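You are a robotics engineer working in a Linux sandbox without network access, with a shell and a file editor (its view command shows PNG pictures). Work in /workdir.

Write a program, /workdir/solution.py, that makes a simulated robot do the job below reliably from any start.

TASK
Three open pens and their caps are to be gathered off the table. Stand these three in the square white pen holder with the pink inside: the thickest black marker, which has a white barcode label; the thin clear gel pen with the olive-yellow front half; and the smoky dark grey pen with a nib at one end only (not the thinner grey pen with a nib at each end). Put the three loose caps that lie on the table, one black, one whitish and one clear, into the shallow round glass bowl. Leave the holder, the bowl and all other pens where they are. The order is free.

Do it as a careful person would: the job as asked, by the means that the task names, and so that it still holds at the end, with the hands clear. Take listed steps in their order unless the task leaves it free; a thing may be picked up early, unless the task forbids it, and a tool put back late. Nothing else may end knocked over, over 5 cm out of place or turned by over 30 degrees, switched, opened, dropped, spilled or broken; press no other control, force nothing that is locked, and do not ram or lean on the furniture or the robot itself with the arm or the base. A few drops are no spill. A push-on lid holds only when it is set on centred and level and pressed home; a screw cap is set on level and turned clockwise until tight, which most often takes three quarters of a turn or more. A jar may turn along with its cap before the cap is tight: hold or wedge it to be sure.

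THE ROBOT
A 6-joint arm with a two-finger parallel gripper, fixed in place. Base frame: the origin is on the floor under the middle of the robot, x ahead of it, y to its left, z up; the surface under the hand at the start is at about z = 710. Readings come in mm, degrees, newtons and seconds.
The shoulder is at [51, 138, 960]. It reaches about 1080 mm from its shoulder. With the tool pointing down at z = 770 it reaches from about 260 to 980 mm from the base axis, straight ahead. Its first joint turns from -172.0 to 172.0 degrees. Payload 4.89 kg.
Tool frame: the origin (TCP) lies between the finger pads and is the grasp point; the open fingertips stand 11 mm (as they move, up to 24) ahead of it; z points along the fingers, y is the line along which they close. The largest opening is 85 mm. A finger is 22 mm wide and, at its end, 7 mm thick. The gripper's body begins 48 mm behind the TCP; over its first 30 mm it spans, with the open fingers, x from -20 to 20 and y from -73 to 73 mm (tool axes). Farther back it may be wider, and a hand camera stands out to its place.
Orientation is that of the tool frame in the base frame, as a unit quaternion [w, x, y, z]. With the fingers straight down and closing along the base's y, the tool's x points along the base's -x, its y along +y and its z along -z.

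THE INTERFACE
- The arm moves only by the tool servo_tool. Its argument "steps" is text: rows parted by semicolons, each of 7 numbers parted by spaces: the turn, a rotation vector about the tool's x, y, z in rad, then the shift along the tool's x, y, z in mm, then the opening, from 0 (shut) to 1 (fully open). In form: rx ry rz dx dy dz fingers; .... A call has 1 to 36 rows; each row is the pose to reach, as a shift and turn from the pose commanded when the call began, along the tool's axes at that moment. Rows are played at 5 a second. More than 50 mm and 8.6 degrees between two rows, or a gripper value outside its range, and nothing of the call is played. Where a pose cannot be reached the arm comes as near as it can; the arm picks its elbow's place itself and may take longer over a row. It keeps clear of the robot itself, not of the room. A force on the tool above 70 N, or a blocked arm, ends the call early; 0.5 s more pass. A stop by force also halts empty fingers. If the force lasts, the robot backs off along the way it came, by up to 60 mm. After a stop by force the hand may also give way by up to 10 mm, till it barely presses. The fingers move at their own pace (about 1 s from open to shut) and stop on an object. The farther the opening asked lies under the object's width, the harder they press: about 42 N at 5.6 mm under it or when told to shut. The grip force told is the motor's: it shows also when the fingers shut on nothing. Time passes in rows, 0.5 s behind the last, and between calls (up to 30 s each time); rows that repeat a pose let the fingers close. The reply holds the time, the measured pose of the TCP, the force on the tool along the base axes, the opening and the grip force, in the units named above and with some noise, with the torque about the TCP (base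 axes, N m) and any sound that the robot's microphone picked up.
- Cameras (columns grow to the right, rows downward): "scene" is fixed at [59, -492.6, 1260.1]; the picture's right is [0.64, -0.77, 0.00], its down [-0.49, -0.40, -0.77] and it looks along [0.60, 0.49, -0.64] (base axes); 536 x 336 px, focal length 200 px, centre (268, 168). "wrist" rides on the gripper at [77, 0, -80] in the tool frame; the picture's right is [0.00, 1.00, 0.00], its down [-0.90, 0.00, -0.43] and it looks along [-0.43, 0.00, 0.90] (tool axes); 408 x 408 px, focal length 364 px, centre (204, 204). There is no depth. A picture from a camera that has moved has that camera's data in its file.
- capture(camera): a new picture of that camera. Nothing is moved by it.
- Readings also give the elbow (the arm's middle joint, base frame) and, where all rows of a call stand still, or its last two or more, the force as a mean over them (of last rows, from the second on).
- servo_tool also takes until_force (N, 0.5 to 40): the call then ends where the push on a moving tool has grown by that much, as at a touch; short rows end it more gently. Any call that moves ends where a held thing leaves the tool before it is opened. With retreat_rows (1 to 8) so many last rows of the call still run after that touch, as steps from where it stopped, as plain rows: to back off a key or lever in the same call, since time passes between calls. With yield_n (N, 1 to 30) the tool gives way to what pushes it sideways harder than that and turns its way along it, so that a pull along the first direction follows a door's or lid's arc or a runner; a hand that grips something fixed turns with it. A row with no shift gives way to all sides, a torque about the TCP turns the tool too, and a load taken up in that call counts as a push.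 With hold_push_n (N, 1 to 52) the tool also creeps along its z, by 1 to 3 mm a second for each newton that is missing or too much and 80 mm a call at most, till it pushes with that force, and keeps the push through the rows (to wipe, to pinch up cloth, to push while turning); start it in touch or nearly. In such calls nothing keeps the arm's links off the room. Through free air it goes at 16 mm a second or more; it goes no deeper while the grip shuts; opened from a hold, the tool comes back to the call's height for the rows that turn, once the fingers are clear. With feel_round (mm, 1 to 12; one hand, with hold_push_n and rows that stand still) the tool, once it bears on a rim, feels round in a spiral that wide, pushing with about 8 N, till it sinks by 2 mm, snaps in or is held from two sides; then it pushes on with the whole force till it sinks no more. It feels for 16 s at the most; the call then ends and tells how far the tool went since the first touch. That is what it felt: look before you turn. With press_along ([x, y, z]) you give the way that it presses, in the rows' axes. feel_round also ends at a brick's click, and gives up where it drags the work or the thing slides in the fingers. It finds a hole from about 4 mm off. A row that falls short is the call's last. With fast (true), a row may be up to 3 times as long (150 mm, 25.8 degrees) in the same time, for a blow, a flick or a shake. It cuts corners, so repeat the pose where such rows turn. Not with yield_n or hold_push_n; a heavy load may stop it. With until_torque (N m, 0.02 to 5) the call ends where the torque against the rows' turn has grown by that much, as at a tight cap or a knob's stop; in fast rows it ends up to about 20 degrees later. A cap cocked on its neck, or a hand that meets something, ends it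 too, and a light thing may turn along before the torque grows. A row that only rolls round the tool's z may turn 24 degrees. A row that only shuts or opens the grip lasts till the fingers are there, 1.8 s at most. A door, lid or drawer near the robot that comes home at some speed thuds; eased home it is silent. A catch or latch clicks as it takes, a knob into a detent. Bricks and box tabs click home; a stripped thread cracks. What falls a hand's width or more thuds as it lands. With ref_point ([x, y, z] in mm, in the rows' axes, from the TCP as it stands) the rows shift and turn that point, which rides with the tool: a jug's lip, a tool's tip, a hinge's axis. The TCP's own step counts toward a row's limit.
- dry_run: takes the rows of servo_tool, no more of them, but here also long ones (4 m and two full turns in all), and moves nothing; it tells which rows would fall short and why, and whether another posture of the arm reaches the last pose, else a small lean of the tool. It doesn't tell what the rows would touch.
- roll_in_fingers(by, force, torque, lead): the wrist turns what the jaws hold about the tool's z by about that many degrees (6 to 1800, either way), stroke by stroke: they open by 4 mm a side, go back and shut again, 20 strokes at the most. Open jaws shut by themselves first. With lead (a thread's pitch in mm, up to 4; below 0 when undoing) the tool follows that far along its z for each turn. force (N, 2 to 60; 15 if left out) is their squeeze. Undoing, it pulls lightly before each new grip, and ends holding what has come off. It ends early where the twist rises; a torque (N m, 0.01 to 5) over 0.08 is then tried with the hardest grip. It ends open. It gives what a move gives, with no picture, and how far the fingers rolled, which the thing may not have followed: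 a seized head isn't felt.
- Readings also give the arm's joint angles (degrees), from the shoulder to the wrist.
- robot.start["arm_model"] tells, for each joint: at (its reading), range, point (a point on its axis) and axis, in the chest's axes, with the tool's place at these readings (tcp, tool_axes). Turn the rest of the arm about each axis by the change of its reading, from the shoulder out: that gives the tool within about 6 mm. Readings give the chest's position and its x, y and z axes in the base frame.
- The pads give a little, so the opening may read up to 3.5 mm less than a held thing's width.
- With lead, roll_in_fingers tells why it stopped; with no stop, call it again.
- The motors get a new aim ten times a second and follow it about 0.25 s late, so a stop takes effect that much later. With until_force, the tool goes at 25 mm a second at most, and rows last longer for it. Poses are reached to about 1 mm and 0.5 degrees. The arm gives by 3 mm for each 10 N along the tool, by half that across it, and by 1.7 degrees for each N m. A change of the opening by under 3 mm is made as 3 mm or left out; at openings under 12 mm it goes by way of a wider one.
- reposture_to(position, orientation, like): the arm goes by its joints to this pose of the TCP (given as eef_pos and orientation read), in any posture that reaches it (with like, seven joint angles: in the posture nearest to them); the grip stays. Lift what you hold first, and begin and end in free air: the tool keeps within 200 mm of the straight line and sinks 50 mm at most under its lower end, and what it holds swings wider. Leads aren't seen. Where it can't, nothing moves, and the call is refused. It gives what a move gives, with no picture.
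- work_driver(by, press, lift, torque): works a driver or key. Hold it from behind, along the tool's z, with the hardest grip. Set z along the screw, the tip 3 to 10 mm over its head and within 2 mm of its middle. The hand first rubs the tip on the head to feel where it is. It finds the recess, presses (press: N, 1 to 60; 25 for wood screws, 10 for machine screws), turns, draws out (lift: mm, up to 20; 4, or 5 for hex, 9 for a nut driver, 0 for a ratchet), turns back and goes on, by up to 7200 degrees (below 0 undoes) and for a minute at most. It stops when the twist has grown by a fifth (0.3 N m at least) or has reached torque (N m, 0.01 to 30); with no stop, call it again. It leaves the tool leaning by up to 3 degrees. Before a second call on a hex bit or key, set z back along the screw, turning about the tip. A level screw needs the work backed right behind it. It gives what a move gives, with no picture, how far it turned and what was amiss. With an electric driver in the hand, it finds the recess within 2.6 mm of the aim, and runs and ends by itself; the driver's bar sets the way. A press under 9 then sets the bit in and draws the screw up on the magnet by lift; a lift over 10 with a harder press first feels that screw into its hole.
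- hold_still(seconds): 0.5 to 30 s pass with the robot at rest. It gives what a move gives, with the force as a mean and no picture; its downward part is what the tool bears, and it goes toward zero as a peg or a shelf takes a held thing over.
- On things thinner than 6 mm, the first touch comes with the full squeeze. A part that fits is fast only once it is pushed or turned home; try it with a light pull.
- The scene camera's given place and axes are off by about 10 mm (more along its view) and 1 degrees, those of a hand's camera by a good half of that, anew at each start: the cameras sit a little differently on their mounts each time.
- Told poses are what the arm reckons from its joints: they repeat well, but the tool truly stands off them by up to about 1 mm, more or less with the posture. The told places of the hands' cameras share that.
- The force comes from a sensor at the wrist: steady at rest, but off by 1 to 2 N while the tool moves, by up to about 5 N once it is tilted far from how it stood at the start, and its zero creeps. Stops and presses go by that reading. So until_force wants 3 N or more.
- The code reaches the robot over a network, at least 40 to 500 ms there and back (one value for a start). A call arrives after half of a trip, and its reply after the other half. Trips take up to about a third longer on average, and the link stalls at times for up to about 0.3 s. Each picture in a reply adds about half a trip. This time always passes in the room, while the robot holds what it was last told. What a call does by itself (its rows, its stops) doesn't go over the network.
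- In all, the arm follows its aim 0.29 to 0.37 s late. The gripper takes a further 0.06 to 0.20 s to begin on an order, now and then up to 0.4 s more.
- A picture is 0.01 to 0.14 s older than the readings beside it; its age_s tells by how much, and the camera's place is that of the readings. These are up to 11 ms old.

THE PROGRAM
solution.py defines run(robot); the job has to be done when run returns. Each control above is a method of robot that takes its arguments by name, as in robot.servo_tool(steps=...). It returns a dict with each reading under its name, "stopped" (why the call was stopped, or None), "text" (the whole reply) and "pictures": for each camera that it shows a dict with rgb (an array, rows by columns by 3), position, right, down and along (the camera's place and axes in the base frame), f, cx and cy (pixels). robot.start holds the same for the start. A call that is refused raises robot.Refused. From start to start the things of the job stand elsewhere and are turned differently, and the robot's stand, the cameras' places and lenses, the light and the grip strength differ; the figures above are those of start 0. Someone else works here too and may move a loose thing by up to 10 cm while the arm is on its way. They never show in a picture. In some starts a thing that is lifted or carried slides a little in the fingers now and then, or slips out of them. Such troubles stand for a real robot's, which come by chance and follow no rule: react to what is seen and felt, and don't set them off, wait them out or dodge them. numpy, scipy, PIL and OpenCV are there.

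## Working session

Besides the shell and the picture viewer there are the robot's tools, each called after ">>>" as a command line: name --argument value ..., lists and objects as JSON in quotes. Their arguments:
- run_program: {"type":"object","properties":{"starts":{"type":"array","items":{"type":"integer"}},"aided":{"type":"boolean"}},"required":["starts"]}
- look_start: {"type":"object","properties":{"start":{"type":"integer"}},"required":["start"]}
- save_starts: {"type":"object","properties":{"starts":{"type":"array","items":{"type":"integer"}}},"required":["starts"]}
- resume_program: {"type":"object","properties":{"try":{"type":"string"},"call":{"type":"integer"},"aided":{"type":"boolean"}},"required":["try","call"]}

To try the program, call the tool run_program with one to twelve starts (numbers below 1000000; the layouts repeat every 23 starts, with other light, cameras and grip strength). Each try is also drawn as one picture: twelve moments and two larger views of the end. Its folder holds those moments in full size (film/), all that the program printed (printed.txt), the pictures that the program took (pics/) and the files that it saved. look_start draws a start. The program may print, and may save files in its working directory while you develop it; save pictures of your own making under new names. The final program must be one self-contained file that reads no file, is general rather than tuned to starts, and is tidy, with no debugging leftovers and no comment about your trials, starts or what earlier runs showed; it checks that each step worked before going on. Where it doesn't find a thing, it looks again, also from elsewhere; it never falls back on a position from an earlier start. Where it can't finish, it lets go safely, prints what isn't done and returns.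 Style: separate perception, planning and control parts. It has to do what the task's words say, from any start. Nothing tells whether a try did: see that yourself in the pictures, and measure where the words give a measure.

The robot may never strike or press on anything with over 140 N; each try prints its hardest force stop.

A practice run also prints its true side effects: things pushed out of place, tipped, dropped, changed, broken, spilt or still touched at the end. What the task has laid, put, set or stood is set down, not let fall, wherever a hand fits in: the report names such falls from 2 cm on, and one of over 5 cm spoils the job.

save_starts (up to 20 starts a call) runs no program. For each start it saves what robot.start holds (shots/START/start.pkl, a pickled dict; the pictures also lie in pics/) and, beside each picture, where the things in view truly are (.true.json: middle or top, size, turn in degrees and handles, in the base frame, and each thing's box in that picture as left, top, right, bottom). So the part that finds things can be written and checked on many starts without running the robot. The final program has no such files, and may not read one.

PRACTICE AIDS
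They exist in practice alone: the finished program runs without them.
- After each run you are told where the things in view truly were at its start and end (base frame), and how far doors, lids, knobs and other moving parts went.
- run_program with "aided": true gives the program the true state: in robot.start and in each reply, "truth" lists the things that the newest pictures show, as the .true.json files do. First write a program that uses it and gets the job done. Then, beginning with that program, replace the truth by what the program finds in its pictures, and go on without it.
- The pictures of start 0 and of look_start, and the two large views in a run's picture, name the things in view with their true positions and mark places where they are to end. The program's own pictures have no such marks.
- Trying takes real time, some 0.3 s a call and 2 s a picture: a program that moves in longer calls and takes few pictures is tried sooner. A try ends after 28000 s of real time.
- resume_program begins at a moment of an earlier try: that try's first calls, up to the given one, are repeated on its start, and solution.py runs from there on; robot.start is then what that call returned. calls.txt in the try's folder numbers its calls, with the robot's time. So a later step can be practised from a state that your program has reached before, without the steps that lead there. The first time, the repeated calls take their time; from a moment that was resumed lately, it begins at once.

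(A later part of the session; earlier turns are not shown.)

```bash
cd /workdir && sed -n 330,800p solution.py
```

```text
        """The chart's channels at the sample points, for each pose (x, y, angle)."""
        x, y, angle = np.float32(poses).T[:, :, None]
        cos, sin = np.cos(np.radians(angle)), np.sin(np.radians(angle))
        lean = self.rise / chart.eye[2]
        return cv2.split(chart.at(x + cos * self.along - sin * self.across + lean * (x - chart.eye[0]),
                                  y + sin * self.along + cos * self.across + lean * (y - chart.eye[1])))

    def misfits(self, chart, poses):
        """A cheap measure, for weeding out most poses."""
        parts = []
        for some in np.array_split(poses, 1 + len(poses) // 8000):
            light, yellow, _, seen = self.read(chart, some)
            off = np.minimum(np.abs(light - self.light), .3) + 2 * np.abs(yellow - self.yellow)
            parts.append((seen * off + .18 * (1 - seen)).sum(1))
        return np.concatenate(parts)

    def scores(self, chart, poses):
        """The pattern's correlation, cut down for cells of the wrong colour and for unseen parts."""
        light, yellow, detail, seen = self.read(chart, poses)
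        gain = 2.25
        correlation = (detail @ self.detail + gain * yellow @ self.yellow) / np.sqrt(
            (detail ** 2 + gain * yellow ** 2 + 1e-4).sum(1) * (self.detail ** 2 + gain * self.yellow ** 2).sum())
        off = np.stack([seen * (light - self.light) @ self.cells, seen * (yellow - self.yellow) @ self.cells], 1)
        excess = np.maximum(np.abs(off) / self.tolerance - .7, 0)
        penalty = np.minimum((excess ** 2).sum(1), 3) @ self.weight
        return correlation * np.exp(-penalty / np.sqrt(self.weight.sum()) / 2) * seen.mean(1) ** 2


template = lru_cache(None)(Template)


def trial_poses(chart, stick):
    """Poses that put the stick's first band on a spot of about that colour, at all angles."""
    back, front, _, _, light, slack, yellow = stick.looks[0][0]
    scale = np.array([1.5 * slack, .03 + .4 * abs(yellow)])
    off = np.linalg.norm((chart.image[::2, ::2, :2] - (light, yellow)) / scale, axis=2).ravel()
    table_off = np.linalg.norm((1 - light, yellow) / scale)
    best = np.argsort(off)[:2000]
    spots = chart.points[::2, ::2].reshape(-1, 3)[best[off[best] < min(1.8, .8 * table_off)]]
    angles = np.arange(0, 360, 4 if stick in PENS else 10)
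    poses = spots[:, None] - (back + front) / 2 * np.array([heading(angle) for angle in angles])
    poses[..., 2] = angles
    return poses.reshape(-1, 3)


def find_sticks(view, stick, area=None):
    """Likely places of a lying stick, best first, in the area (middle, half width) or the whole view."""
    centre, reach = area or view.footprint
    height = stick.width / 2
    pixel = round(np.linalg.norm(view.place - at_height(centre, height)) / view.focal, 1)
    rough = Chart(view, centre, reach, height, 1.25, 1.5, stick.glossy)
    poses = trial_poses(rough, stick)
    if not len(poses):
        return []
    starts = []
    for look in stick.looks:
        sparse = template(stick, look, np.hypot(1.5, pixel), (stick.length / 9 + 1.5, stick.width / 2 + 2))
        kept = poses[np.argsort(sparse.misfits(rough, poses))[:2500]]
        values = template(stick, look, np.hypot(1.5, pixel), (3, 2)).scores(rough, kept)
        for _ in range(5):
            best = kept[np.argmax(values)]
            starts.append((values.max(), best, look))
            values[(np.hypot(*(kept - best).T[:2]) < 8) & (np.abs(wrap(kept[:, 2] - best[2])) < 25)] = -1

    fine = Chart(view, centre, reach, height, max(.6, .8 * pixel), .6, stick.glossy)
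    found = []
    for _, start, look in sorted(starts, key=lambda s: -s[0])[:5 + len(stick.looks)]:
        dense = template(stick, look, np.hypot(.6, pixel), (1.5, .5 if pixel < .8 else 1))
        (x, y, angle), score = climb(lambda p: dense.scores(fine, p), start, (1, 1, 240 / stick.length))
        found.append(Sighting(at_height((x, y), height), angle, score))
    return distinct(found, 12)


def pink_mask(view):
    red, green, blue = np.moveaxis(blurred(np.float32(view.rgb), .7), 2, 0)
    return (red > 1.7 * green + 6) & (blue > .8 * green) & (view.unhidden > 0)


def beyond_lining(view, pixels, poses):
    """For each holder pose (x, y, angle): how far each pixel lies outside the lining that is in sight."""
    x, y, angle = np.asarray(poses).T[:, :, None]
    cos, sin = np.cos(np.radians(angle)), np.sin(np.radians(angle))
    outside = -np.inf
    for height in (HOLDER_RIM, HOLDER_LINING):
        points = view.cast(pixels, height)
        dx, dy = points[:, 0] - x, points[:, 1] - y
        a, b = np.abs([cos * dx + sin * dy, cos * dy - sin * dx]) - (HOLDER_HALF - HOLDER_CORNER)
        outside = np.maximum(outside, np.hypot(np.maximum(a, 0), np.maximum(b, 0)) - HOLDER_CORNER)
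    return outside


def pixels_near_holder(view, centre):
    columns, rows = np.meshgrid(*[np.arange(0, n, 2) for n in view.rgb.shape[1::-1]])
    pixels = np.column_stack([columns.ravel(), rows.ravel()])
    return pixels[np.linalg.norm(view.cast(pixels, HOLDER_RIM) - centre, axis=1) < 65]


def find_holders(view):
    """Fits the holder's opening round each large pink patch; pens may hide a part of it."""
    pink = pink_mask(view)
    joined = cv2.morphologyEx(np.uint8(pink), cv2.MORPH_CLOSE, np.ones((9, 9)))
    _, _, stats, middles = cv2.connectedComponentsWithStats(joined)
    found = []
    for area, middle in zip(stats[1:, cv2.CC_STAT_AREA], middles[1:]):
        centre = view.cast(middle, HOLDER_RIM - 8)
        if area * (np.linalg.norm(centre - view.place) / view.focal) ** 2 < 300:
            continue
        pixels = pixels_near_holder(view, at_height(centre, HOLDER_RIM))
        is_pink = pink[pixels[:, 1], pixels[:, 0]]
        if not is_pink.any():
            continue

        def scores(poses):
            lining = np.clip(.5 - beyond_lining(view, pixels, poses) / 1.5, 0, 1)
            return lining @ is_pink / (is_pink.sum() + .3 * lining @ ~is_pink)

        fits = [climb(scores, (*centre[:2], angle), (5, 5, 10), 18) for angle in (0, 30, 60)]
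        pose, score = max(fits, key=lambda fit: fit[1])
        found.append(Sighting(at_height(pose, HOLDER_RIM), pose[2], score))
    return distinct(found, 50)


def hidden_lining(view, holder):
    """The share of the holder's lining that should be in sight but is not; pens in it add to that."""
    pixels = pixels_near_holder(view, holder.centre)
    inside = beyond_lining(view, pixels, [(*holder.centre[:2], holder.angle)])[0] < -2
    return 1 - pink_mask(view)[pixels[inside, 1], pixels[inside, 0]].sum() / max(inside.sum(), 1)


def is_behind(holder, sighting, view):
    """Tells whether the line of sight to a place on the table runs through the holder."""
    shares = np.linspace(0, HOLDER_RIM + 20, 8)[:, None] / (view.place[2] - TABLE)
    line = sighting.centre + shares * (view.place - sighting.centre)
    return min(apart(point, holder.centre) for point in line) < HOLDER_HALF + 8


def find_bowls(view):
    """Seeks the glass rim: a thin dark circle of the bowl's size round a light, colourless patch."""
    chart = Chart(view, *view.footprint, BOWL_RIM, 1.5, 1)
    light, yellow = np.clip(chart.image[..., 0], .6, 1.1), np.abs(chart.image[..., 1])
    curvature = np.array([np.gradient(slope) for slope in np.gradient(blurred(light, 1))])
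    curvature /= np.linalg.norm(curvature, axis=(0, 1)) + .002
    curvature *= cv2.erode(np.uint8(chart.seen), np.ones((7, 7)))
    half = int(BOWL_RADIUS / chart.pitch) + 4
    offsets = np.mgrid[-half:half + 1, -half:half + 1] * chart.pitch
    ring = np.exp(-(np.hypot(*offsets) - BOWL_RADIUS) ** 2)
    ring /= ring.sum() * BOWL_RADIUS ** 2
    votes = sum(cv2.filter2D(curvature[i, j], -1, ring * offsets[i] * offsets[j], borderType=cv2.BORDER_CONSTANT)
                for i in (0, 1) for j in (0, 1))
    votes[(cv2.blur(light, (half, half)) < .7) | (cv2.blur(yellow, (half, half)) > .04)] = 0
    peaks = np.argwhere((votes > .25) & (votes == cv2.dilate(votes, np.ones((15, 15)))))
    return distinct([Sighting(chart.points[i, j], 0, votes[i, j]) for i, j in peaks], 50)


def changed_area(before, after, centre, radius):
    """How many square millimetres of a level disc differ between two views from the same pose."""
    grid = level_grid(centre, radius, 1, centre[2] - TABLE)
    old, new = (blurred(view.sample(np.float32(view.rgb).mean(2), grid), .8) for view in (before, after))
    new *= np.median(old / (new + 1e-3))
    near, margin = np.ones((5, 5)), .08 * np.percentile(old, 80)
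    differs = (new < cv2.erode(old, near) - margin) | (new > cv2.dilate(old, near) + margin)
    return int((differs & (np.linalg.norm(grid - centre, axis=2) < radius)).sum())


def peak_of(surface):
    """The row and column of a surface's peak, to a fraction of a step, or None if it is at the edge."""
    i, j = np.unravel_index(surface.argmax(), surface.shape)
    if not (0 < i < surface.shape[0] - 1 and 0 < j < surface.shape[1] - 1):
        return None
    lines = np.array([surface[i - 1:i + 2, j], surface[i, j - 1:j + 2]])
    return (i, j) + .5 * (lines[:, 2] - lines[:, 0]) / (2 * lines[:, 1] - lines[:, 0] - lines[:, 2] + 1e-9)


def match_marks(views, centre, search):
    """Dark corners near the centre that three or more views show: rows of mark, view, column, row."""
    pitch, half = .5, 12
    grid = level_grid(centre, 110, pitch, 8)
    maps = [blurred(np.float32(view.sample(view.rgb, grid)).mean(2), 1) for view in views]
    usable = [cv2.erode(view.sample(view.unhidden, grid), np.ones((27, 27)), borderValue=0) for view in views]
    wide = half + int(search / pitch)
    rows, marks = [], 0
    for source, mask in zip(maps, usable):
        corners = cv2.goodFeaturesToTrack(source, 40, .05, 12, mask=mask, blockSize=7)
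        for j, i in [] if corners is None else np.int32(corners[:, 0]):
            patch = source[i - half:i + half + 1, j - half:j + half + 1]
            if patch.min() > .6 * np.median(source):
                continue
            top, left = max(0, i - wide), max(0, j - wide)
            track = []
            for index, view in enumerate(views):
                fit = cv2.matchTemplate(maps[index][top:i + wide + 1, left:j + wide + 1], patch, cv2.TM_CCOEFF_NORMED)
                peak = peak_of(fit) if fit.max() > .88 else None
                if peak is not None:
                    spot = peak + (top + half, left + half)
                    if usable[index][tuple(np.int32(spot))]:
                        track.append((marks, index, *view.project(grid[0, 0] + (*(spot * pitch), 0))))
            if len(track) >= 3:
                rows += track
                marks += 1
    return np.array(rows)


def calibrate(views, centre):
    """The camera corrected so that marks seen from several sides agree, or None if they do not."""
    camera = views[0].camera

    def seen_with(error):
        return [View(view.picture, replace(camera, error=error)) for view in views]

    def misses(error):
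        """By how many pixels each ray misses the point where its mark's rays meet."""
        trial = seen_with(error)
        eyes = np.array([view.place for view in trial])[shot]
        rays = np.array([view.rays(tracks[:, 2:]) for view in trial])[shot, np.arange(len(shot))]
        across = np.eye(3) - rays[:, :, None] * rays[:, None] / (rays ** 2).sum(1)[:, None, None]
        normal, target = np.zeros((mark[-1] + 1, 3, 3)), np.zeros((mark[-1] + 1, 3, 1))
        np.add.at(normal, mark, across)
        np.add.at(target, mark, across @ eyes[..., None])
        sight = np.linalg.solve(normal, target)[mark] - eyes[..., None]
        return (across @ sight)[..., 0] / np.linalg.norm(sight, axis=1) * views[0].focal

    likely = np.repeat([8, .008], 3)
    error = camera.error
    for search, noise in ((30, 1), (5, .5)):
        tracks = match_marks(seen_with(error), centre, search)
        if len(tracks) < 30:
            return None
        mark, shot = np.int32(tracks[:, :2]).T
        error = least_squares(lambda e: np.r_[misses(e).ravel(), e / likely], error,
                              x_scale=likely, loss='cauchy', f_scale=noise).x
    return replace(camera, error=error) if np.median(np.linalg.norm(misses(error), axis=1)) < .8 else None


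# ======================================================================================
# Planning
# ======================================================================================

FINGERTIP = np.array([0, 0, 24.2])          # of the shut fingers, in the tool frame
FINGER_HEEL = np.array([-11, 0, 24.2])      # the tip's corner that is lowest over a lying pen
FINGER_TOE = np.array([11, 0, 24.2])        # its other corner, the lowest when the pen stands
KNUCKLES = np.array([0, 0, -60])            # the middle of the hand's widest part
PEN_TILT = 25           # a pen is taken at one end, with the fingers pointing so far towards the other
HIGH, LOW = 165, 55     # carrying heights: over a filled holder, and over all else
WRIST_RANGE = 172
ROOMY = (500, 740)      # between these radii the arm can turn the hand any way

# Where each pen's foot stands and where it crosses the rim: ahead and left of the holder's middle.
PEN_PLACES = {MARKER: ((5, 5), (20, 20)), GREY_PEN: ((8, -8), (22, -22)), GEL_PEN: ((-8, 0), (-24, 0))}
CAP_PLACES = {BLACK_CAP: (-25, -10), WHITISH_CAP: (0, 15), CLEAR_CAP: (23, -11)}
PLACE_SHIFTS = ((0, 0), (-8, -8), (-8, 8), (8, 0))      # tried in turn where a place is blocked


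@dataclass(frozen=True)
class Pose:
    """Puts `anchor`, a point of the tool frame, at `point`.

    With all angles zero the fingers point down and close along the base's y. Pitch swings
    them ahead, roll swings them to the left, and yaw turns all that about the vertical.
    """
    point: np.ndarray
    yaw: float
    pitch: float = 0.0
    roll: float = 0.0
    anchor: np.ndarray = (0.0, 0.0, 0.0)

    @property
    def axes(self):
        turn = Rotation.from_euler('ZXY', [self.yaw, self.roll, -self.pitch], degrees=True)
        return turn.as_matrix() * (-1, 1, -1)

    def place_of(self, anchor):
        return self.point + self.axes @ np.subtract(anchor, self.anchor)

    def anchored(self, anchor):
        return replace(self, point=self.place_of(anchor), anchor=anchor)

    def shifted(self, shift):
        return replace(self, point=self.point + shift)

    def raised_to(self, height):
        return replace(self, point=at_height(self.point, height))

    @property
    def height(self):
        return self.point[2] - TABLE


def base_turn(point):
    """About how far the first joint is turned when the hand is over this point."""
    arm = np.subtract(point[:2], (60, 0))
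    return bearing(arm) - np.degrees(np.arcsin(min(133 / np.linalg.norm(arm), 1)))


def wrist_yaw(yaw, point, period=360):
    """The equivalent yaw that twists the wrist least over this point, kept within its range."""
    return base_turn(point) + np.clip(wrap(yaw - base_turn(point), period), -WRIST_RANGE, WRIST_RANGE)


def viewpoint(camera, target, distance, yaw, pitch=0):
    """Puts the target in the middle of the picture."""
    return Pose(target, yaw, pitch, 0, camera.place + distance * camera.axes[:, 2])


def survey_viewpoints(camera, sweep):
    """Views that cover the reach ahead and to the right; odd sweeps look between and beyond them."""
    rings = (((540, (20, -8, -36, -64)), (900, (-62, -41, -20, 1, 22))),
             ((460, (45, 6, -22, -50, -78)), (740, (-72, -51, -30, -10, 11, 32))))[sweep % 2]
    distance, twist = ((500, 0), (420, -25))[sweep % 2]
    targets = [at_height(radius * heading(angle), 0) for radius, angles in rings for angle in angles]
    return [viewpoint(camera, target, distance, bearing(target) + twist, -5) for target in targets]


def nearby_viewpoints(camera, place):
    """Two wide views that have the place now left and now right of the fingers."""
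    yaw = bearing(place)
    return [viewpoint(camera, at_height(place + 40 * heading(yaw) + aside * heading(yaw + 90), 0), 430, yaw, -5)
            for aside in (70, -70)]


def calibration_viewpoints(camera, centre):
    """Views from all sides, of differing tilt, distance and aim."""
    views = ((260, 15, 0, 45), (260, 15, 0, -45), (290, 95, 10, 35), (330, -40, -15, -45),
             (270, -90, 5, 35), (260, -160, -25, -35))
    turn = base_turn(centre)
    return [viewpoint(camera, at_height(centre + aside * heading(turn + yaw + 90), 0), distance, turn + yaw, pitch)
            for distance, yaw, pitch, aside in views]


def stick_viewpoint(camera, stick, lead, retry):
    """A close view with the hand about as it will grasp; each retry shifts the glare."""
    twist, pitch = ((0, -5), (35, 10), (-35, -20))[retry]
    yaw = grasp_pose(stick, lead, stick.grips[0]).yaw
    return viewpoint(camera, lead.centre, 280, wrist_yaw(yaw + twist, lead.centre), pitch)


def holder_viewpoint(camera, holder, retry):
    """A view into the holder past a pen in the hand."""
    yaw = holder_facing(holder)
    return viewpoint(camera, holder.centre + (-62, -62, 62)[retry] * heading(yaw + 90), 230, yaw)


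def bowl_viewpoint(inland, bowl, retry):
    """A view of the bowl past a cap in the hand, which stays on the side away from the table's edge."""
    yaw = wrist_yaw(bearing(inland - bowl.centre) + (0, -30, 30)[retry], bowl.centre)
    return Pose(at_height(bowl.centre + 72 * heading(yaw), 145), yaw, -25, 0, FINGERTIP)


def hover_pose(grasp, misses):
    """The last view before a grasp."""
    return grasp.raised_to(65).shifted((0, 25, -25)[misses % 3] * heading(grasp.yaw + 90))


def grasp_pose(stick, sighting, grip):
    """The pose with the fingertips on the table on either side of the stick, so far along it."""
    point = at_height(sighting.centre + grip * heading(sighting.angle), 0)
    if stick in PENS:
        return Pose(point, wrist_yaw(bearing(point - sighting.centre), point), -PEN_TILT, 0, FINGER_HEEL)
    return Pose(point, wrist_yaw(sighting.angle, point, 180), 0, 0, FINGERTIP)


def grips_to_try(stick, sighting, holder, misses):
    """The grips in order: repeated misses bring others forward, and those close by the holder go last."""
    def room(grip):
        knuckles = grasp_pose(stick, sighting, grip).place_of(KNUCKLES)
        return min(apart(knuckles, holder.centre), 130) if holder else 0

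    return sorted(np.roll(stick.grips, -max(misses - 1, 0)), key=room, reverse=True)


def grasp_opening(stick):
    """Narrow for the pens, which lie close together; wide for the caps whose angle is hard to see."""
    return stick.width + {BLACK_CAP: 8, CLEAR_CAP: 10, WHITISH_CAP: 16}.get(stick, 4.5)


def grasp_height(stick):
    """How far over the table the fingertips shut; a thick pen is taken above its neighbours."""
    return 2.2 if stick is MARKER else .8


@dataclass(frozen=True)
class Hold:
    """How a stick lies in the fingers (its middle and axis in the tool frame), and where it was taken."""
    stick: Stick
    centre: np.ndarray
    axis: np.ndarray
    taken_at: Pose

    @classmethod
    def from_grasp(cls, stick, sighting, pose):
        """The jaws bring the stick into their middle plane as they shut. The axis is to its free end."""
        centre = pose.axes.T @ (sighting.centre - pose.place_of((0, 0, 0))) * (1, 0, 1)
        axis = pose.axes.T @ heading(sighting.angle) * (1, 0, 1)
        return cls(stick, centre, np.sign(axis[0]) * axis / np.linalg.norm(axis), pose)

    @property
    def tip(self):
        """What leads when the stick is set down: a pen's free end, or the fingertips at a cap's middle."""
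        if self.stick in PENS:
            return self.centre + self.axis * self.stick.length / 2
        return FINGERTIP + (self.centre[0], 0, 0)


def holder_facing(holder, earlier=None):
    """A yaw square to the holder's side and about straight out from the robot; the earlier one if it will do."""
    outward = bearing(holder.centre)
    near = earlier if earlier is not None and abs(earlier - outward) < 55 else outward
    return near + wrap(holder.angle - near, 90)


def standing_poses(hold, holder, yaw, attempt):
    """The pen dipped into the holder, and the pen on its floor, leaning almost against the rim."""
    foot, crossing = np.array(PEN_PLACES[hold.stick], float)
    foot = foot + PLACE_SHIFTS[attempt]
    ahead, left = np.degrees(np.arctan((crossing - foot) / (HOLDER_RIM - HOLDER_FLOOR)))
    point = holder.centre + foot[0] * heading(yaw) + foot[1] * heading(yaw + 90)
    upright = bearing(hold.axis[[2, 0]])
    dipped = Pose(at_height(point, 55), yaw, upright - 10, 0, hold.tip)
    standing = Pose(at_height(point, HOLDER_FLOOR), yaw, upright - ahead, -left, hold.tip)
    return dipped, standing.shifted(UP * max(HOLDER_RIM + 6 - standing.anchored(FINGER_TOE).height, -3))


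def laying_pose(hold, bowl, yaw, attempt):
    """The fingertips on the bowl's floor, with the cap at a place of its own."""
    ahead, left = np.add(CAP_PLACES[hold.stick], PLACE_SHIFTS[attempt])
    point = bowl.centre + ahead * heading(yaw) + left * heading(yaw + 90)
    return Pose(at_height(point, BOWL_FLOOR), yaw, 0, 0, hold.tip)


def roomy(pose):
    """The pose moved along its radius, with the same twist of the wrist, to where the arm has room."""
    radius = apart(pose.place_of((0, 0, 0)), (0, 0))
    moved = pose.shifted((np.clip(radius, *ROOMY) - radius) * heading(bearing(pose.point)))
    return replace(moved, yaw=pose.yaw + base_turn(moved.point) - base_turn(pose.point))


def route(start, goal):
    """The stops of a journey: up clear of everything, across (turning where there is room), and down."""
    goal = goal.anchored(start.anchor)
    turning = abs(start.yaw - goal.yaw) > 30
    if apart(start.point, goal.point) < 60 and not turning:
        return [goal]
    above = [pose.raised_to(HIGH) if pose.height < HIGH - 20 else pose for pose in (start, goal)]
    stops = [above[0], *(map(roomy, above) if turning else ()), above[1], goal]
    return [stop for last, stop in zip([start] + stops, stops)
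            if np.linalg.norm(stop.point - last.point) > 1e-3 or stop.yaw != last.yaw]


def path(start, end, step, eased):
    """Poses from start to end, going round the robot's axis rather than across it."""
    def coordinates(pose):
        return np.array([np.hypot(*pose.point[:2]), bearing(pose.point), pose.point[2],
                         pose.yaw, pose.pitch, pose.roll])

    first = coordinates(start.anchored(end.anchor))
    change = coordinates(end) - first
    turn = np.abs(change[3:]).sum()
    arc = np.radians(abs(change[1])) * max(first[0], first[0] + change[0])
    length = np.linalg.norm([change[0], arc, change[2]]) + np.radians(turn) * np.linalg.norm(end.anchor)
    count = int(np.ceil((1.5 if eased else 1) * max(length / step, turn / 8, 1)))
    shares = np.linspace(0, 1, count + 1)[1:]
    if eased:
        shares = shares ** 2 * (3 - 2 * shares)
    return [Pose(radius * heading(angle) + z * UP, yaw, pitch, roll, end.anchor)
            for radius, angle, z, yaw, pitch, roll in first + shares[:, None] * change]


# ======================================================================================
# Control
# ======================================================================================

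class Arm:
```

```bash
cd /workdir && sed -n 796,1200p solution.py
```

```text
# ======================================================================================
# Control
# ======================================================================================

class Arm:
    """Moves the hand and keeps watch on what it holds."""
    ROWS_PER_CALL = 36
    TOUCH = 3.5     # N

    def __init__(self, robot):
        self.robot = robot
        self.reading = robot.start
        self.opening = OPEN
        self.hold = None
        self.let_go_at = None

    @property
    def gap(self):
        return self.reading['finger_gap']

    @property
    def pose(self):
        """The measured pose, anchored at the tip of the fingers or of what they hold."""
        tcp, axes = tool_pose(self.reading)
        yaw, roll, tilt = Rotation.from_matrix(axes * (-1, 1, -1)).as_euler('ZXY', degrees=True)
        joints = self.reading['joint angles']
        by_joints = joints[0] - joints[-1]
        pose = Pose(tcp, by_joints + wrap(yaw - by_joints), -tilt, roll)
        return pose.anchored(self.hold.tip if self.hold else FINGERTIP)

    def picture(self):
        return self.robot.capture(camera='wrist')['pictures']['wrist']

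    def _steps(self, poses):
        """The poses as rows, whose rotation vectors run on without a jump at the half turn."""
        tcp, axes = tool_pose(self.reading)
        rows, turn = [], np.zeros(3)
        for pose in poses:
            last, turn = turn, Rotation.from_matrix(axes.T @ pose.axes).as_rotvec()
            if np.linalg.norm(turn - last) > np.pi:
                turn *= 1 - 2 * np.pi / np.linalg.norm(turn)
            rows.append((*turn, *axes.T @ (pose.place_of((0, 0, 0)) - tcp), self.opening / OPEN))
        return '; '.join(' '.join(f'{value:.5f}' for value in row) for row in rows)

    def _follow(self, poses, **options):
        """Goes through the poses; tells why it stopped short, if it did."""
        for first in range(0, len(poses), self.ROWS_PER_CALL):
            try:
                self.reading = self.robot.servo_tool(steps=self._steps(poses[first:first + self.ROWS_PER_CALL]),
                                                     **options)
            except self.robot.Refused as refusal:
                raise OutOfReach(f'a move was refused ({refusal})') from None
            if self.hold and self.gap < self.hold.stick.width / 2:
                self._lose_hold()
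                raise Slipped('it slipped out of the fingers')
            if self.reading['stopped']:
                return self.reading['stopped']
        return None

    def can_reach(self, goal):
        stops = [self.pose] + route(self.pose, goal)
        poses = [pose for start, end in zip(stops, stops[1:]) for pose in path(start, end, 50, False)]
        some = poses[::-(1 + len(poses) // self.ROWS_PER_CALL)][::-1]
        with suppress(self.robot.Refused):
            return not self.robot.dry_run(steps=self._steps(some))['text'].startswith('would fall short')
        return False

    def move(self, goal, step=40, opening=None):
        """A free move, ending at rest."""
        if opening is not None:
            self.opening = opening
        stopped = self._follow(path(self.pose, goal, step, True) + [goal] * 2)
        if stopped:
            raise Trouble(f'a move was stopped ({stopped})')
        if np.linalg.norm(self.pose.place_of(goal.anchor) - goal.point) > 8:
            raise OutOfReach('a pose is out of reach')

    def rise(self, height, step=40):
        if self.pose.height < height:
            self.move(self.pose.raised_to(height), step)

    def travel(self, goal):
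        """Goes to a pose by a safe route. Empty fingers open once they are clear of the table."""
        for stop in route(self.pose, goal):
            self.move(stop, opening=OPEN if not self.hold and self.pose.height >= LOW - 5 else None)

    def feel(self, goal, step=2):
        """Moves slowly until something is touched; tells whether it was."""
        return bool(self._follow(path(self.pose, goal, step, False) + [goal], until_force=self.TOUCH))

    def set_fingers(self, opening):
        self.opening = opening
        self._follow([self.pose] * 2)

    def grip(self, hold):
        """Shuts the fingers; tells whether they hold a thing of the right width."""
        self.set_fingers(0)
        if abs(self.gap - hold.stick.width) < 3.5:
            self.hold = hold
        return self.hold is not None

    def _lose_hold(self):
        self.let_go_at = self.pose.place_of(self.hold.centre)
        self.hold = None

    def release(self, play=5):
        if self.hold:
            self._lose_hold()
        self.set_fingers(min(self.gap + play, OPEN))


# ======================================================================================
# The job
# ======================================================================================

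def best_of(sightings, least):
    return sightings[0] if sightings and sightings[0].score > least else None


def is_near(sighting):
    return 300 < apart(sighting.centre, (0, 0)) < 1120


def is_same(stick, one, other):
    """Tells whether two sightings agree; a cap may be taken either way round."""
    period = 360 if stick in PENS else 180
    return apart(one.centre, other.centre) < 6 and abs(wrap(one.angle - other.angle, period)) < 12


class Scout:
    """Moves the camera about to find things."""

    def __init__(self, arm):
        self.arm = arm
        self.camera = Camera.as_told(arm.reading, arm.picture())
        self.view = self.viewpoint = None   # the latest ones
        self.overview = []
        self.sweeps = 0
        self.inland = None      # a place well inside the table

    def look(self):
        self.view = View(self.arm.picture(), self.camera, self.arm.gap)
        return self.view

    def look_from(self, pose):
        self.arm.travel(pose)
        self.viewpoint = pose
        return self.look()

    def tour(self, poses):
        """The views from those poses that are in reach, if need be with the hand tilted outwards."""
        views = []
        for pose in poses:
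            tilted = (replace(pose, pitch=pose.pitch + tilt) for tilt in (0, 12, 24, 36))
            pose = next(filter(self.arm.can_reach, tilted), None)
            if pose:
                with suppress(OutOfReach):
                    views.append(self.look_from(pose))
        return views

    def survey(self):
        self.overview = self.tour(survey_viewpoints(self.camera, self.sweeps))
        self.sweeps += 1
        return self.overview

    def calibrate(self):
        """Corrects the camera's mount by looking at the pens from all sides."""
        for _ in range(2):
            leads = [replace(lead, score=lead.score / pen.sure)
                     for view in self.survey() for pen in PENS for lead in find_sticks(view, pen)
                     if is_near(lead)]
            for lead in distinct(leads, 80)[:2]:
                views = self.tour(calibration_viewpoints(self.camera, lead.centre))
                camera = calibrate(views, lead.centre) if len(views) > 3 else None
                if camera:
                    self.camera, self.inland = camera, lead.centre
                    self.overview = [View(view.picture, camera) for view in self.overview]
                    return
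        raise Trouble('the camera could not be calibrated')

    def close_in(self, find, aim, sure, lead):
        """Looks closely at a lead, until the thing is seen surely and about where the camera was aimed."""
        for retry in range(3):
            seen = best_of([s for view in self.tour([aim(lead, retry)]) for s in find(view)], sure / 2)
            if seen is None or seen.score > sure and apart(seen.centre, lead.centre) < 35:
                return seen
            lead = seen
        return None

    def search(self, name, find, aim, sure, last_seen):
        """Follows up leads: the last known place, what lies around it, and then new surveys."""
        def leads_in(views):
            leads = distinct([s for view in views for s in find(view) if s.score > .4 * sure and is_near(s)], 30)
            return [lead for lead in leads[:3] if lead.score > leads[0].score / 2]

        def all_leads():
            known = [last_seen] if last_seen else leads_in(self.overview)
            if known:
                yield known[0]
                yield from leads_in(self.tour(nearby_viewpoints(self.camera, known[0].centre)))
                yield from known[1:]
            if not self.arm.hold:
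                yield from leads_in(self.survey())
                yield from leads_in(self.survey())

        for lead in all_leads():
            found = self.close_in(find, aim, sure, lead)
            if found:
                return found
        raise (Trouble if self.arm.hold else NotFound)(f'the {name} was not found')


class Container:
    """Keeps track of a container, and of how it looked inside when it was last seen."""

    def __init__(self, arm, scout):
        self.arm, self.scout = arm, scout
        self.sighting = self.view = self.viewpoint = None
        self.yaw = None     # kept from thing to thing, so that each has a place of its own

    def locate(self):
        self.sighting = self.scout.search(self.NAME, self.find, self.aim, self.SURE, self.sighting)
        self.view, self.viewpoint = self.scout.view, self.scout.viewpoint
        self.yaw = self.facing()

    def has_more(self):
        """Looks again from the same pose; tells whether something has come in."""
        before, self.view = self.view, self.scout.look_from(self.viewpoint)
        return changed_area(before, self.view, at_height(self.sighting.centre, self.LEVEL), self.RADIUS) > 60


class Holder(Container):
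    NAME, SURE, LEVEL, RADIUS = 'holder', .72, HOLDER_RIM, 38

    def find(self, view):
        return find_holders(view)

    def aim(self, lead, retry):
        return holder_viewpoint(self.scout.camera, lead, retry)

    def facing(self):
        return holder_facing(self.sighting, self.yaw)

    def receive(self, hold):
        """Stands the held pen in the holder, and opens wide enough to leave it leaning on the rim."""
        for attempt in range(len(PLACE_SHIFTS)):
            self.locate()
            dipped, standing = standing_poses(hold, self.sighting, self.yaw, attempt)
            self.arm.move(dipped.raised_to(HIGH - 15), step=25)
            if not self.arm.feel(dipped, step=4) and self.surrounds_pen():
                self.arm.feel(standing, step=2.5)
                if self.arm.pose.height < max(standing.height + 4, HOLDER_FLOOR + 16):
                    self.arm.release(play=13)
                    here = self.arm.pose
                    self.arm.move(here.shifted(-45 * here.axes[:, 2] + 10 * UP), step=8)
                    self.arm.rise(HIGH + 20)
                    return
            self.arm.rise(HIGH - 15, step=10)
        raise Trouble('it would not go into the holder')

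    def surrounds_pen(self):
        """Tells whether the lining shows round the dipped pen."""
        return hidden_lining(self.scout.look(), self.sighting) < .75


class Bowl(Container):
    NAME, SURE, LEVEL, RADIUS = 'bowl', .5, BOWL_FLOOR + 5, BOWL_RADIUS - 9

    def find(self, view):
        return find_bowls(view)

    def aim(self, lead, retry):
        return bowl_viewpoint(self.scout.inland, lead, retry)

    def facing(self):
        return wrist_yaw(self.viewpoint.yaw if self.yaw is None else self.yaw, self.sighting.centre)

    def receive(self, hold):
        """Lays the held cap in the bowl, whose floor is felt to be higher than the table."""
        for attempt in range(len(PLACE_SHIFTS)):
            self.locate()
            goal = laying_pose(hold, self.sighting, self.yaw, attempt)
            self.arm.move(goal.raised_to(LOW), step=25)
            self.arm.feel(goal.raised_to(-4))
            if BOWL_FLOOR / 2 < self.arm.pose.height - hold.taken_at.height < BOWL_FLOOR + 18:
                self.arm.release()
                self.arm.rise(LOW + 15, step=10)
                return
            self.arm.rise(LOW, step=10)
        raise Trouble('it would not go into the bowl')


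class Job:
    ATTEMPTS = 8

    def __init__(self, robot):
        self.arm = Arm(robot)
        self.scout = Scout(self.arm)
        self.holder, self.bowl = Holder(self.arm, self.scout), Bowl(self.arm, self.scout)
        self.last_seen = {}
        self.left = list(PENS + CAPS)

    def run(self):
        self.scout.calibrate()
        for stick in 2 * self.left:
            if stick in self.left and self.gather(stick, self.holder if stick in PENS else self.bowl):
                self.left.remove(stick)
        self.arm.rise(HIGH + 50)

    def gather(self, stick, container):
        """Brings a pen or a cap into its container; tells whether it got there."""
        misses = 0
        for _ in range(self.ATTEMPTS):
            try:
                if self.deliver(stick, container, misses):
                    return True
            except Trouble as trouble:
                print(f'{stick.name}: {trouble}')
                misses += 1
                self.free_hand()
                if isinstance(trouble, NotFound):
                    break
        return False

    def deliver(self, stick, container, misses):
        if container.sighting is None:
            container.locate()
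        sighting = self.last_seen[stick] = self.scout.search(
            stick.name, partial(self.find, stick), partial(stick_viewpoint, self.scout.camera, stick),
            stick.sure, self.last_seen.get(stick))
        if stick in CAPS and apart(sighting.centre, container.sighting.centre) < BOWL_RADIUS - 12:
            return True
        try:
            self.pick(stick, *self.hover(stick, sighting, misses), misses)
            container.receive(self.arm.hold)
        except Slipped as slip:
            print(f'{stick.name}: {slip}')
        self.last_seen[stick] = replace(sighting, centre=at_height(self.arm.let_go_at, 0))
        return apart(self.arm.let_go_at, container.sighting.centre) < 80 and container.has_more()

    def find(self, stick, view, area=None):
        """Likely places of a stick, but for those where the holder is what the camera sees."""
        holder = self.holder.sighting
        return [seen for seen in find_sticks(view, stick, area) if not (holder and is_behind(holder, seen, view))]

    def choose_grip(self, stick, sighting, misses):
        for grip in grips_to_try(stick, sighting, self.holder.sighting, misses):
            if self.arm.can_reach(grasp_pose(stick, sighting, grip)):
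                return grip
        raise OutOfReach('it lies out of reach')

    def hover(self, stick, sighting, misses):
        """Brings the hand over the stick until a fresh picture shows it as expected; gives that and the grasp."""
        for _ in range(3):
            grip = self.choose_grip(stick, sighting, misses)
            view = self.scout.look_from(hover_pose(grasp_pose(stick, sighting, grip), misses))
            seen = self.find(stick, view, (sighting.centre, stick.length / 2 + 50))
            best = best_of(seen, stick.sure / 2)
            if best and is_same(stick, best, sighting):
                return best, grasp_pose(stick, best, grip)
            sighting = best_of(seen, stick.sure)
            if sighting is None:
                break
        raise Trouble('it is no longer where it was')

    def pick(self, stick, sighting, grasp, misses):
        """Feels for the table beside the stick and shuts just over it; after misses, a higher touch will do."""
        self.arm.move(grasp.raised_to(BOWL_RIM + 4), step=8, opening=grasp_opening(stick))
        self.arm.feel(grasp.raised_to(-4))
        touch = self.arm.pose.anchored(grasp.anchor).height
        if touch > 3 + 1.5 * misses:
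            raise Trouble('the fingers came down on something')
        self.arm.move(grasp.raised_to(touch + grasp_height(stick) * (touch < 3)))
        if not self.arm.grip(Hold.from_grasp(stick, sighting, self.arm.pose)):
            raise Trouble('the fingers did not get it')
        self.arm.move(grasp.raised_to(LOW), step=12)

    def free_hand(self):
        """Sets down what is held where it was taken, and lifts the hand."""
        if self.arm.hold:
            place = self.arm.hold.taken_at
            with suppress(Trouble):
                self.arm.travel(place.shifted(30 * UP))
                self.arm.feel(place.shifted(-4 * UP))
        with suppress(Trouble):
            if self.arm.hold:
                self.arm.feel(self.arm.pose.raised_to(-4), step=4)
        with suppress(Trouble):
            self.arm.release()
            self.arm.rise(HIGH, step=15)


def run(robot):
    job = Job(robot)
    try:
        job.run()
    except Trouble as trouble:
        print(trouble)
    if job.left:
        print('Not done: ' + ', '.join(stick.name for stick in job.left))
    else:
        print('All three pens stand in the holder and all three caps lie in the bowl.')
```

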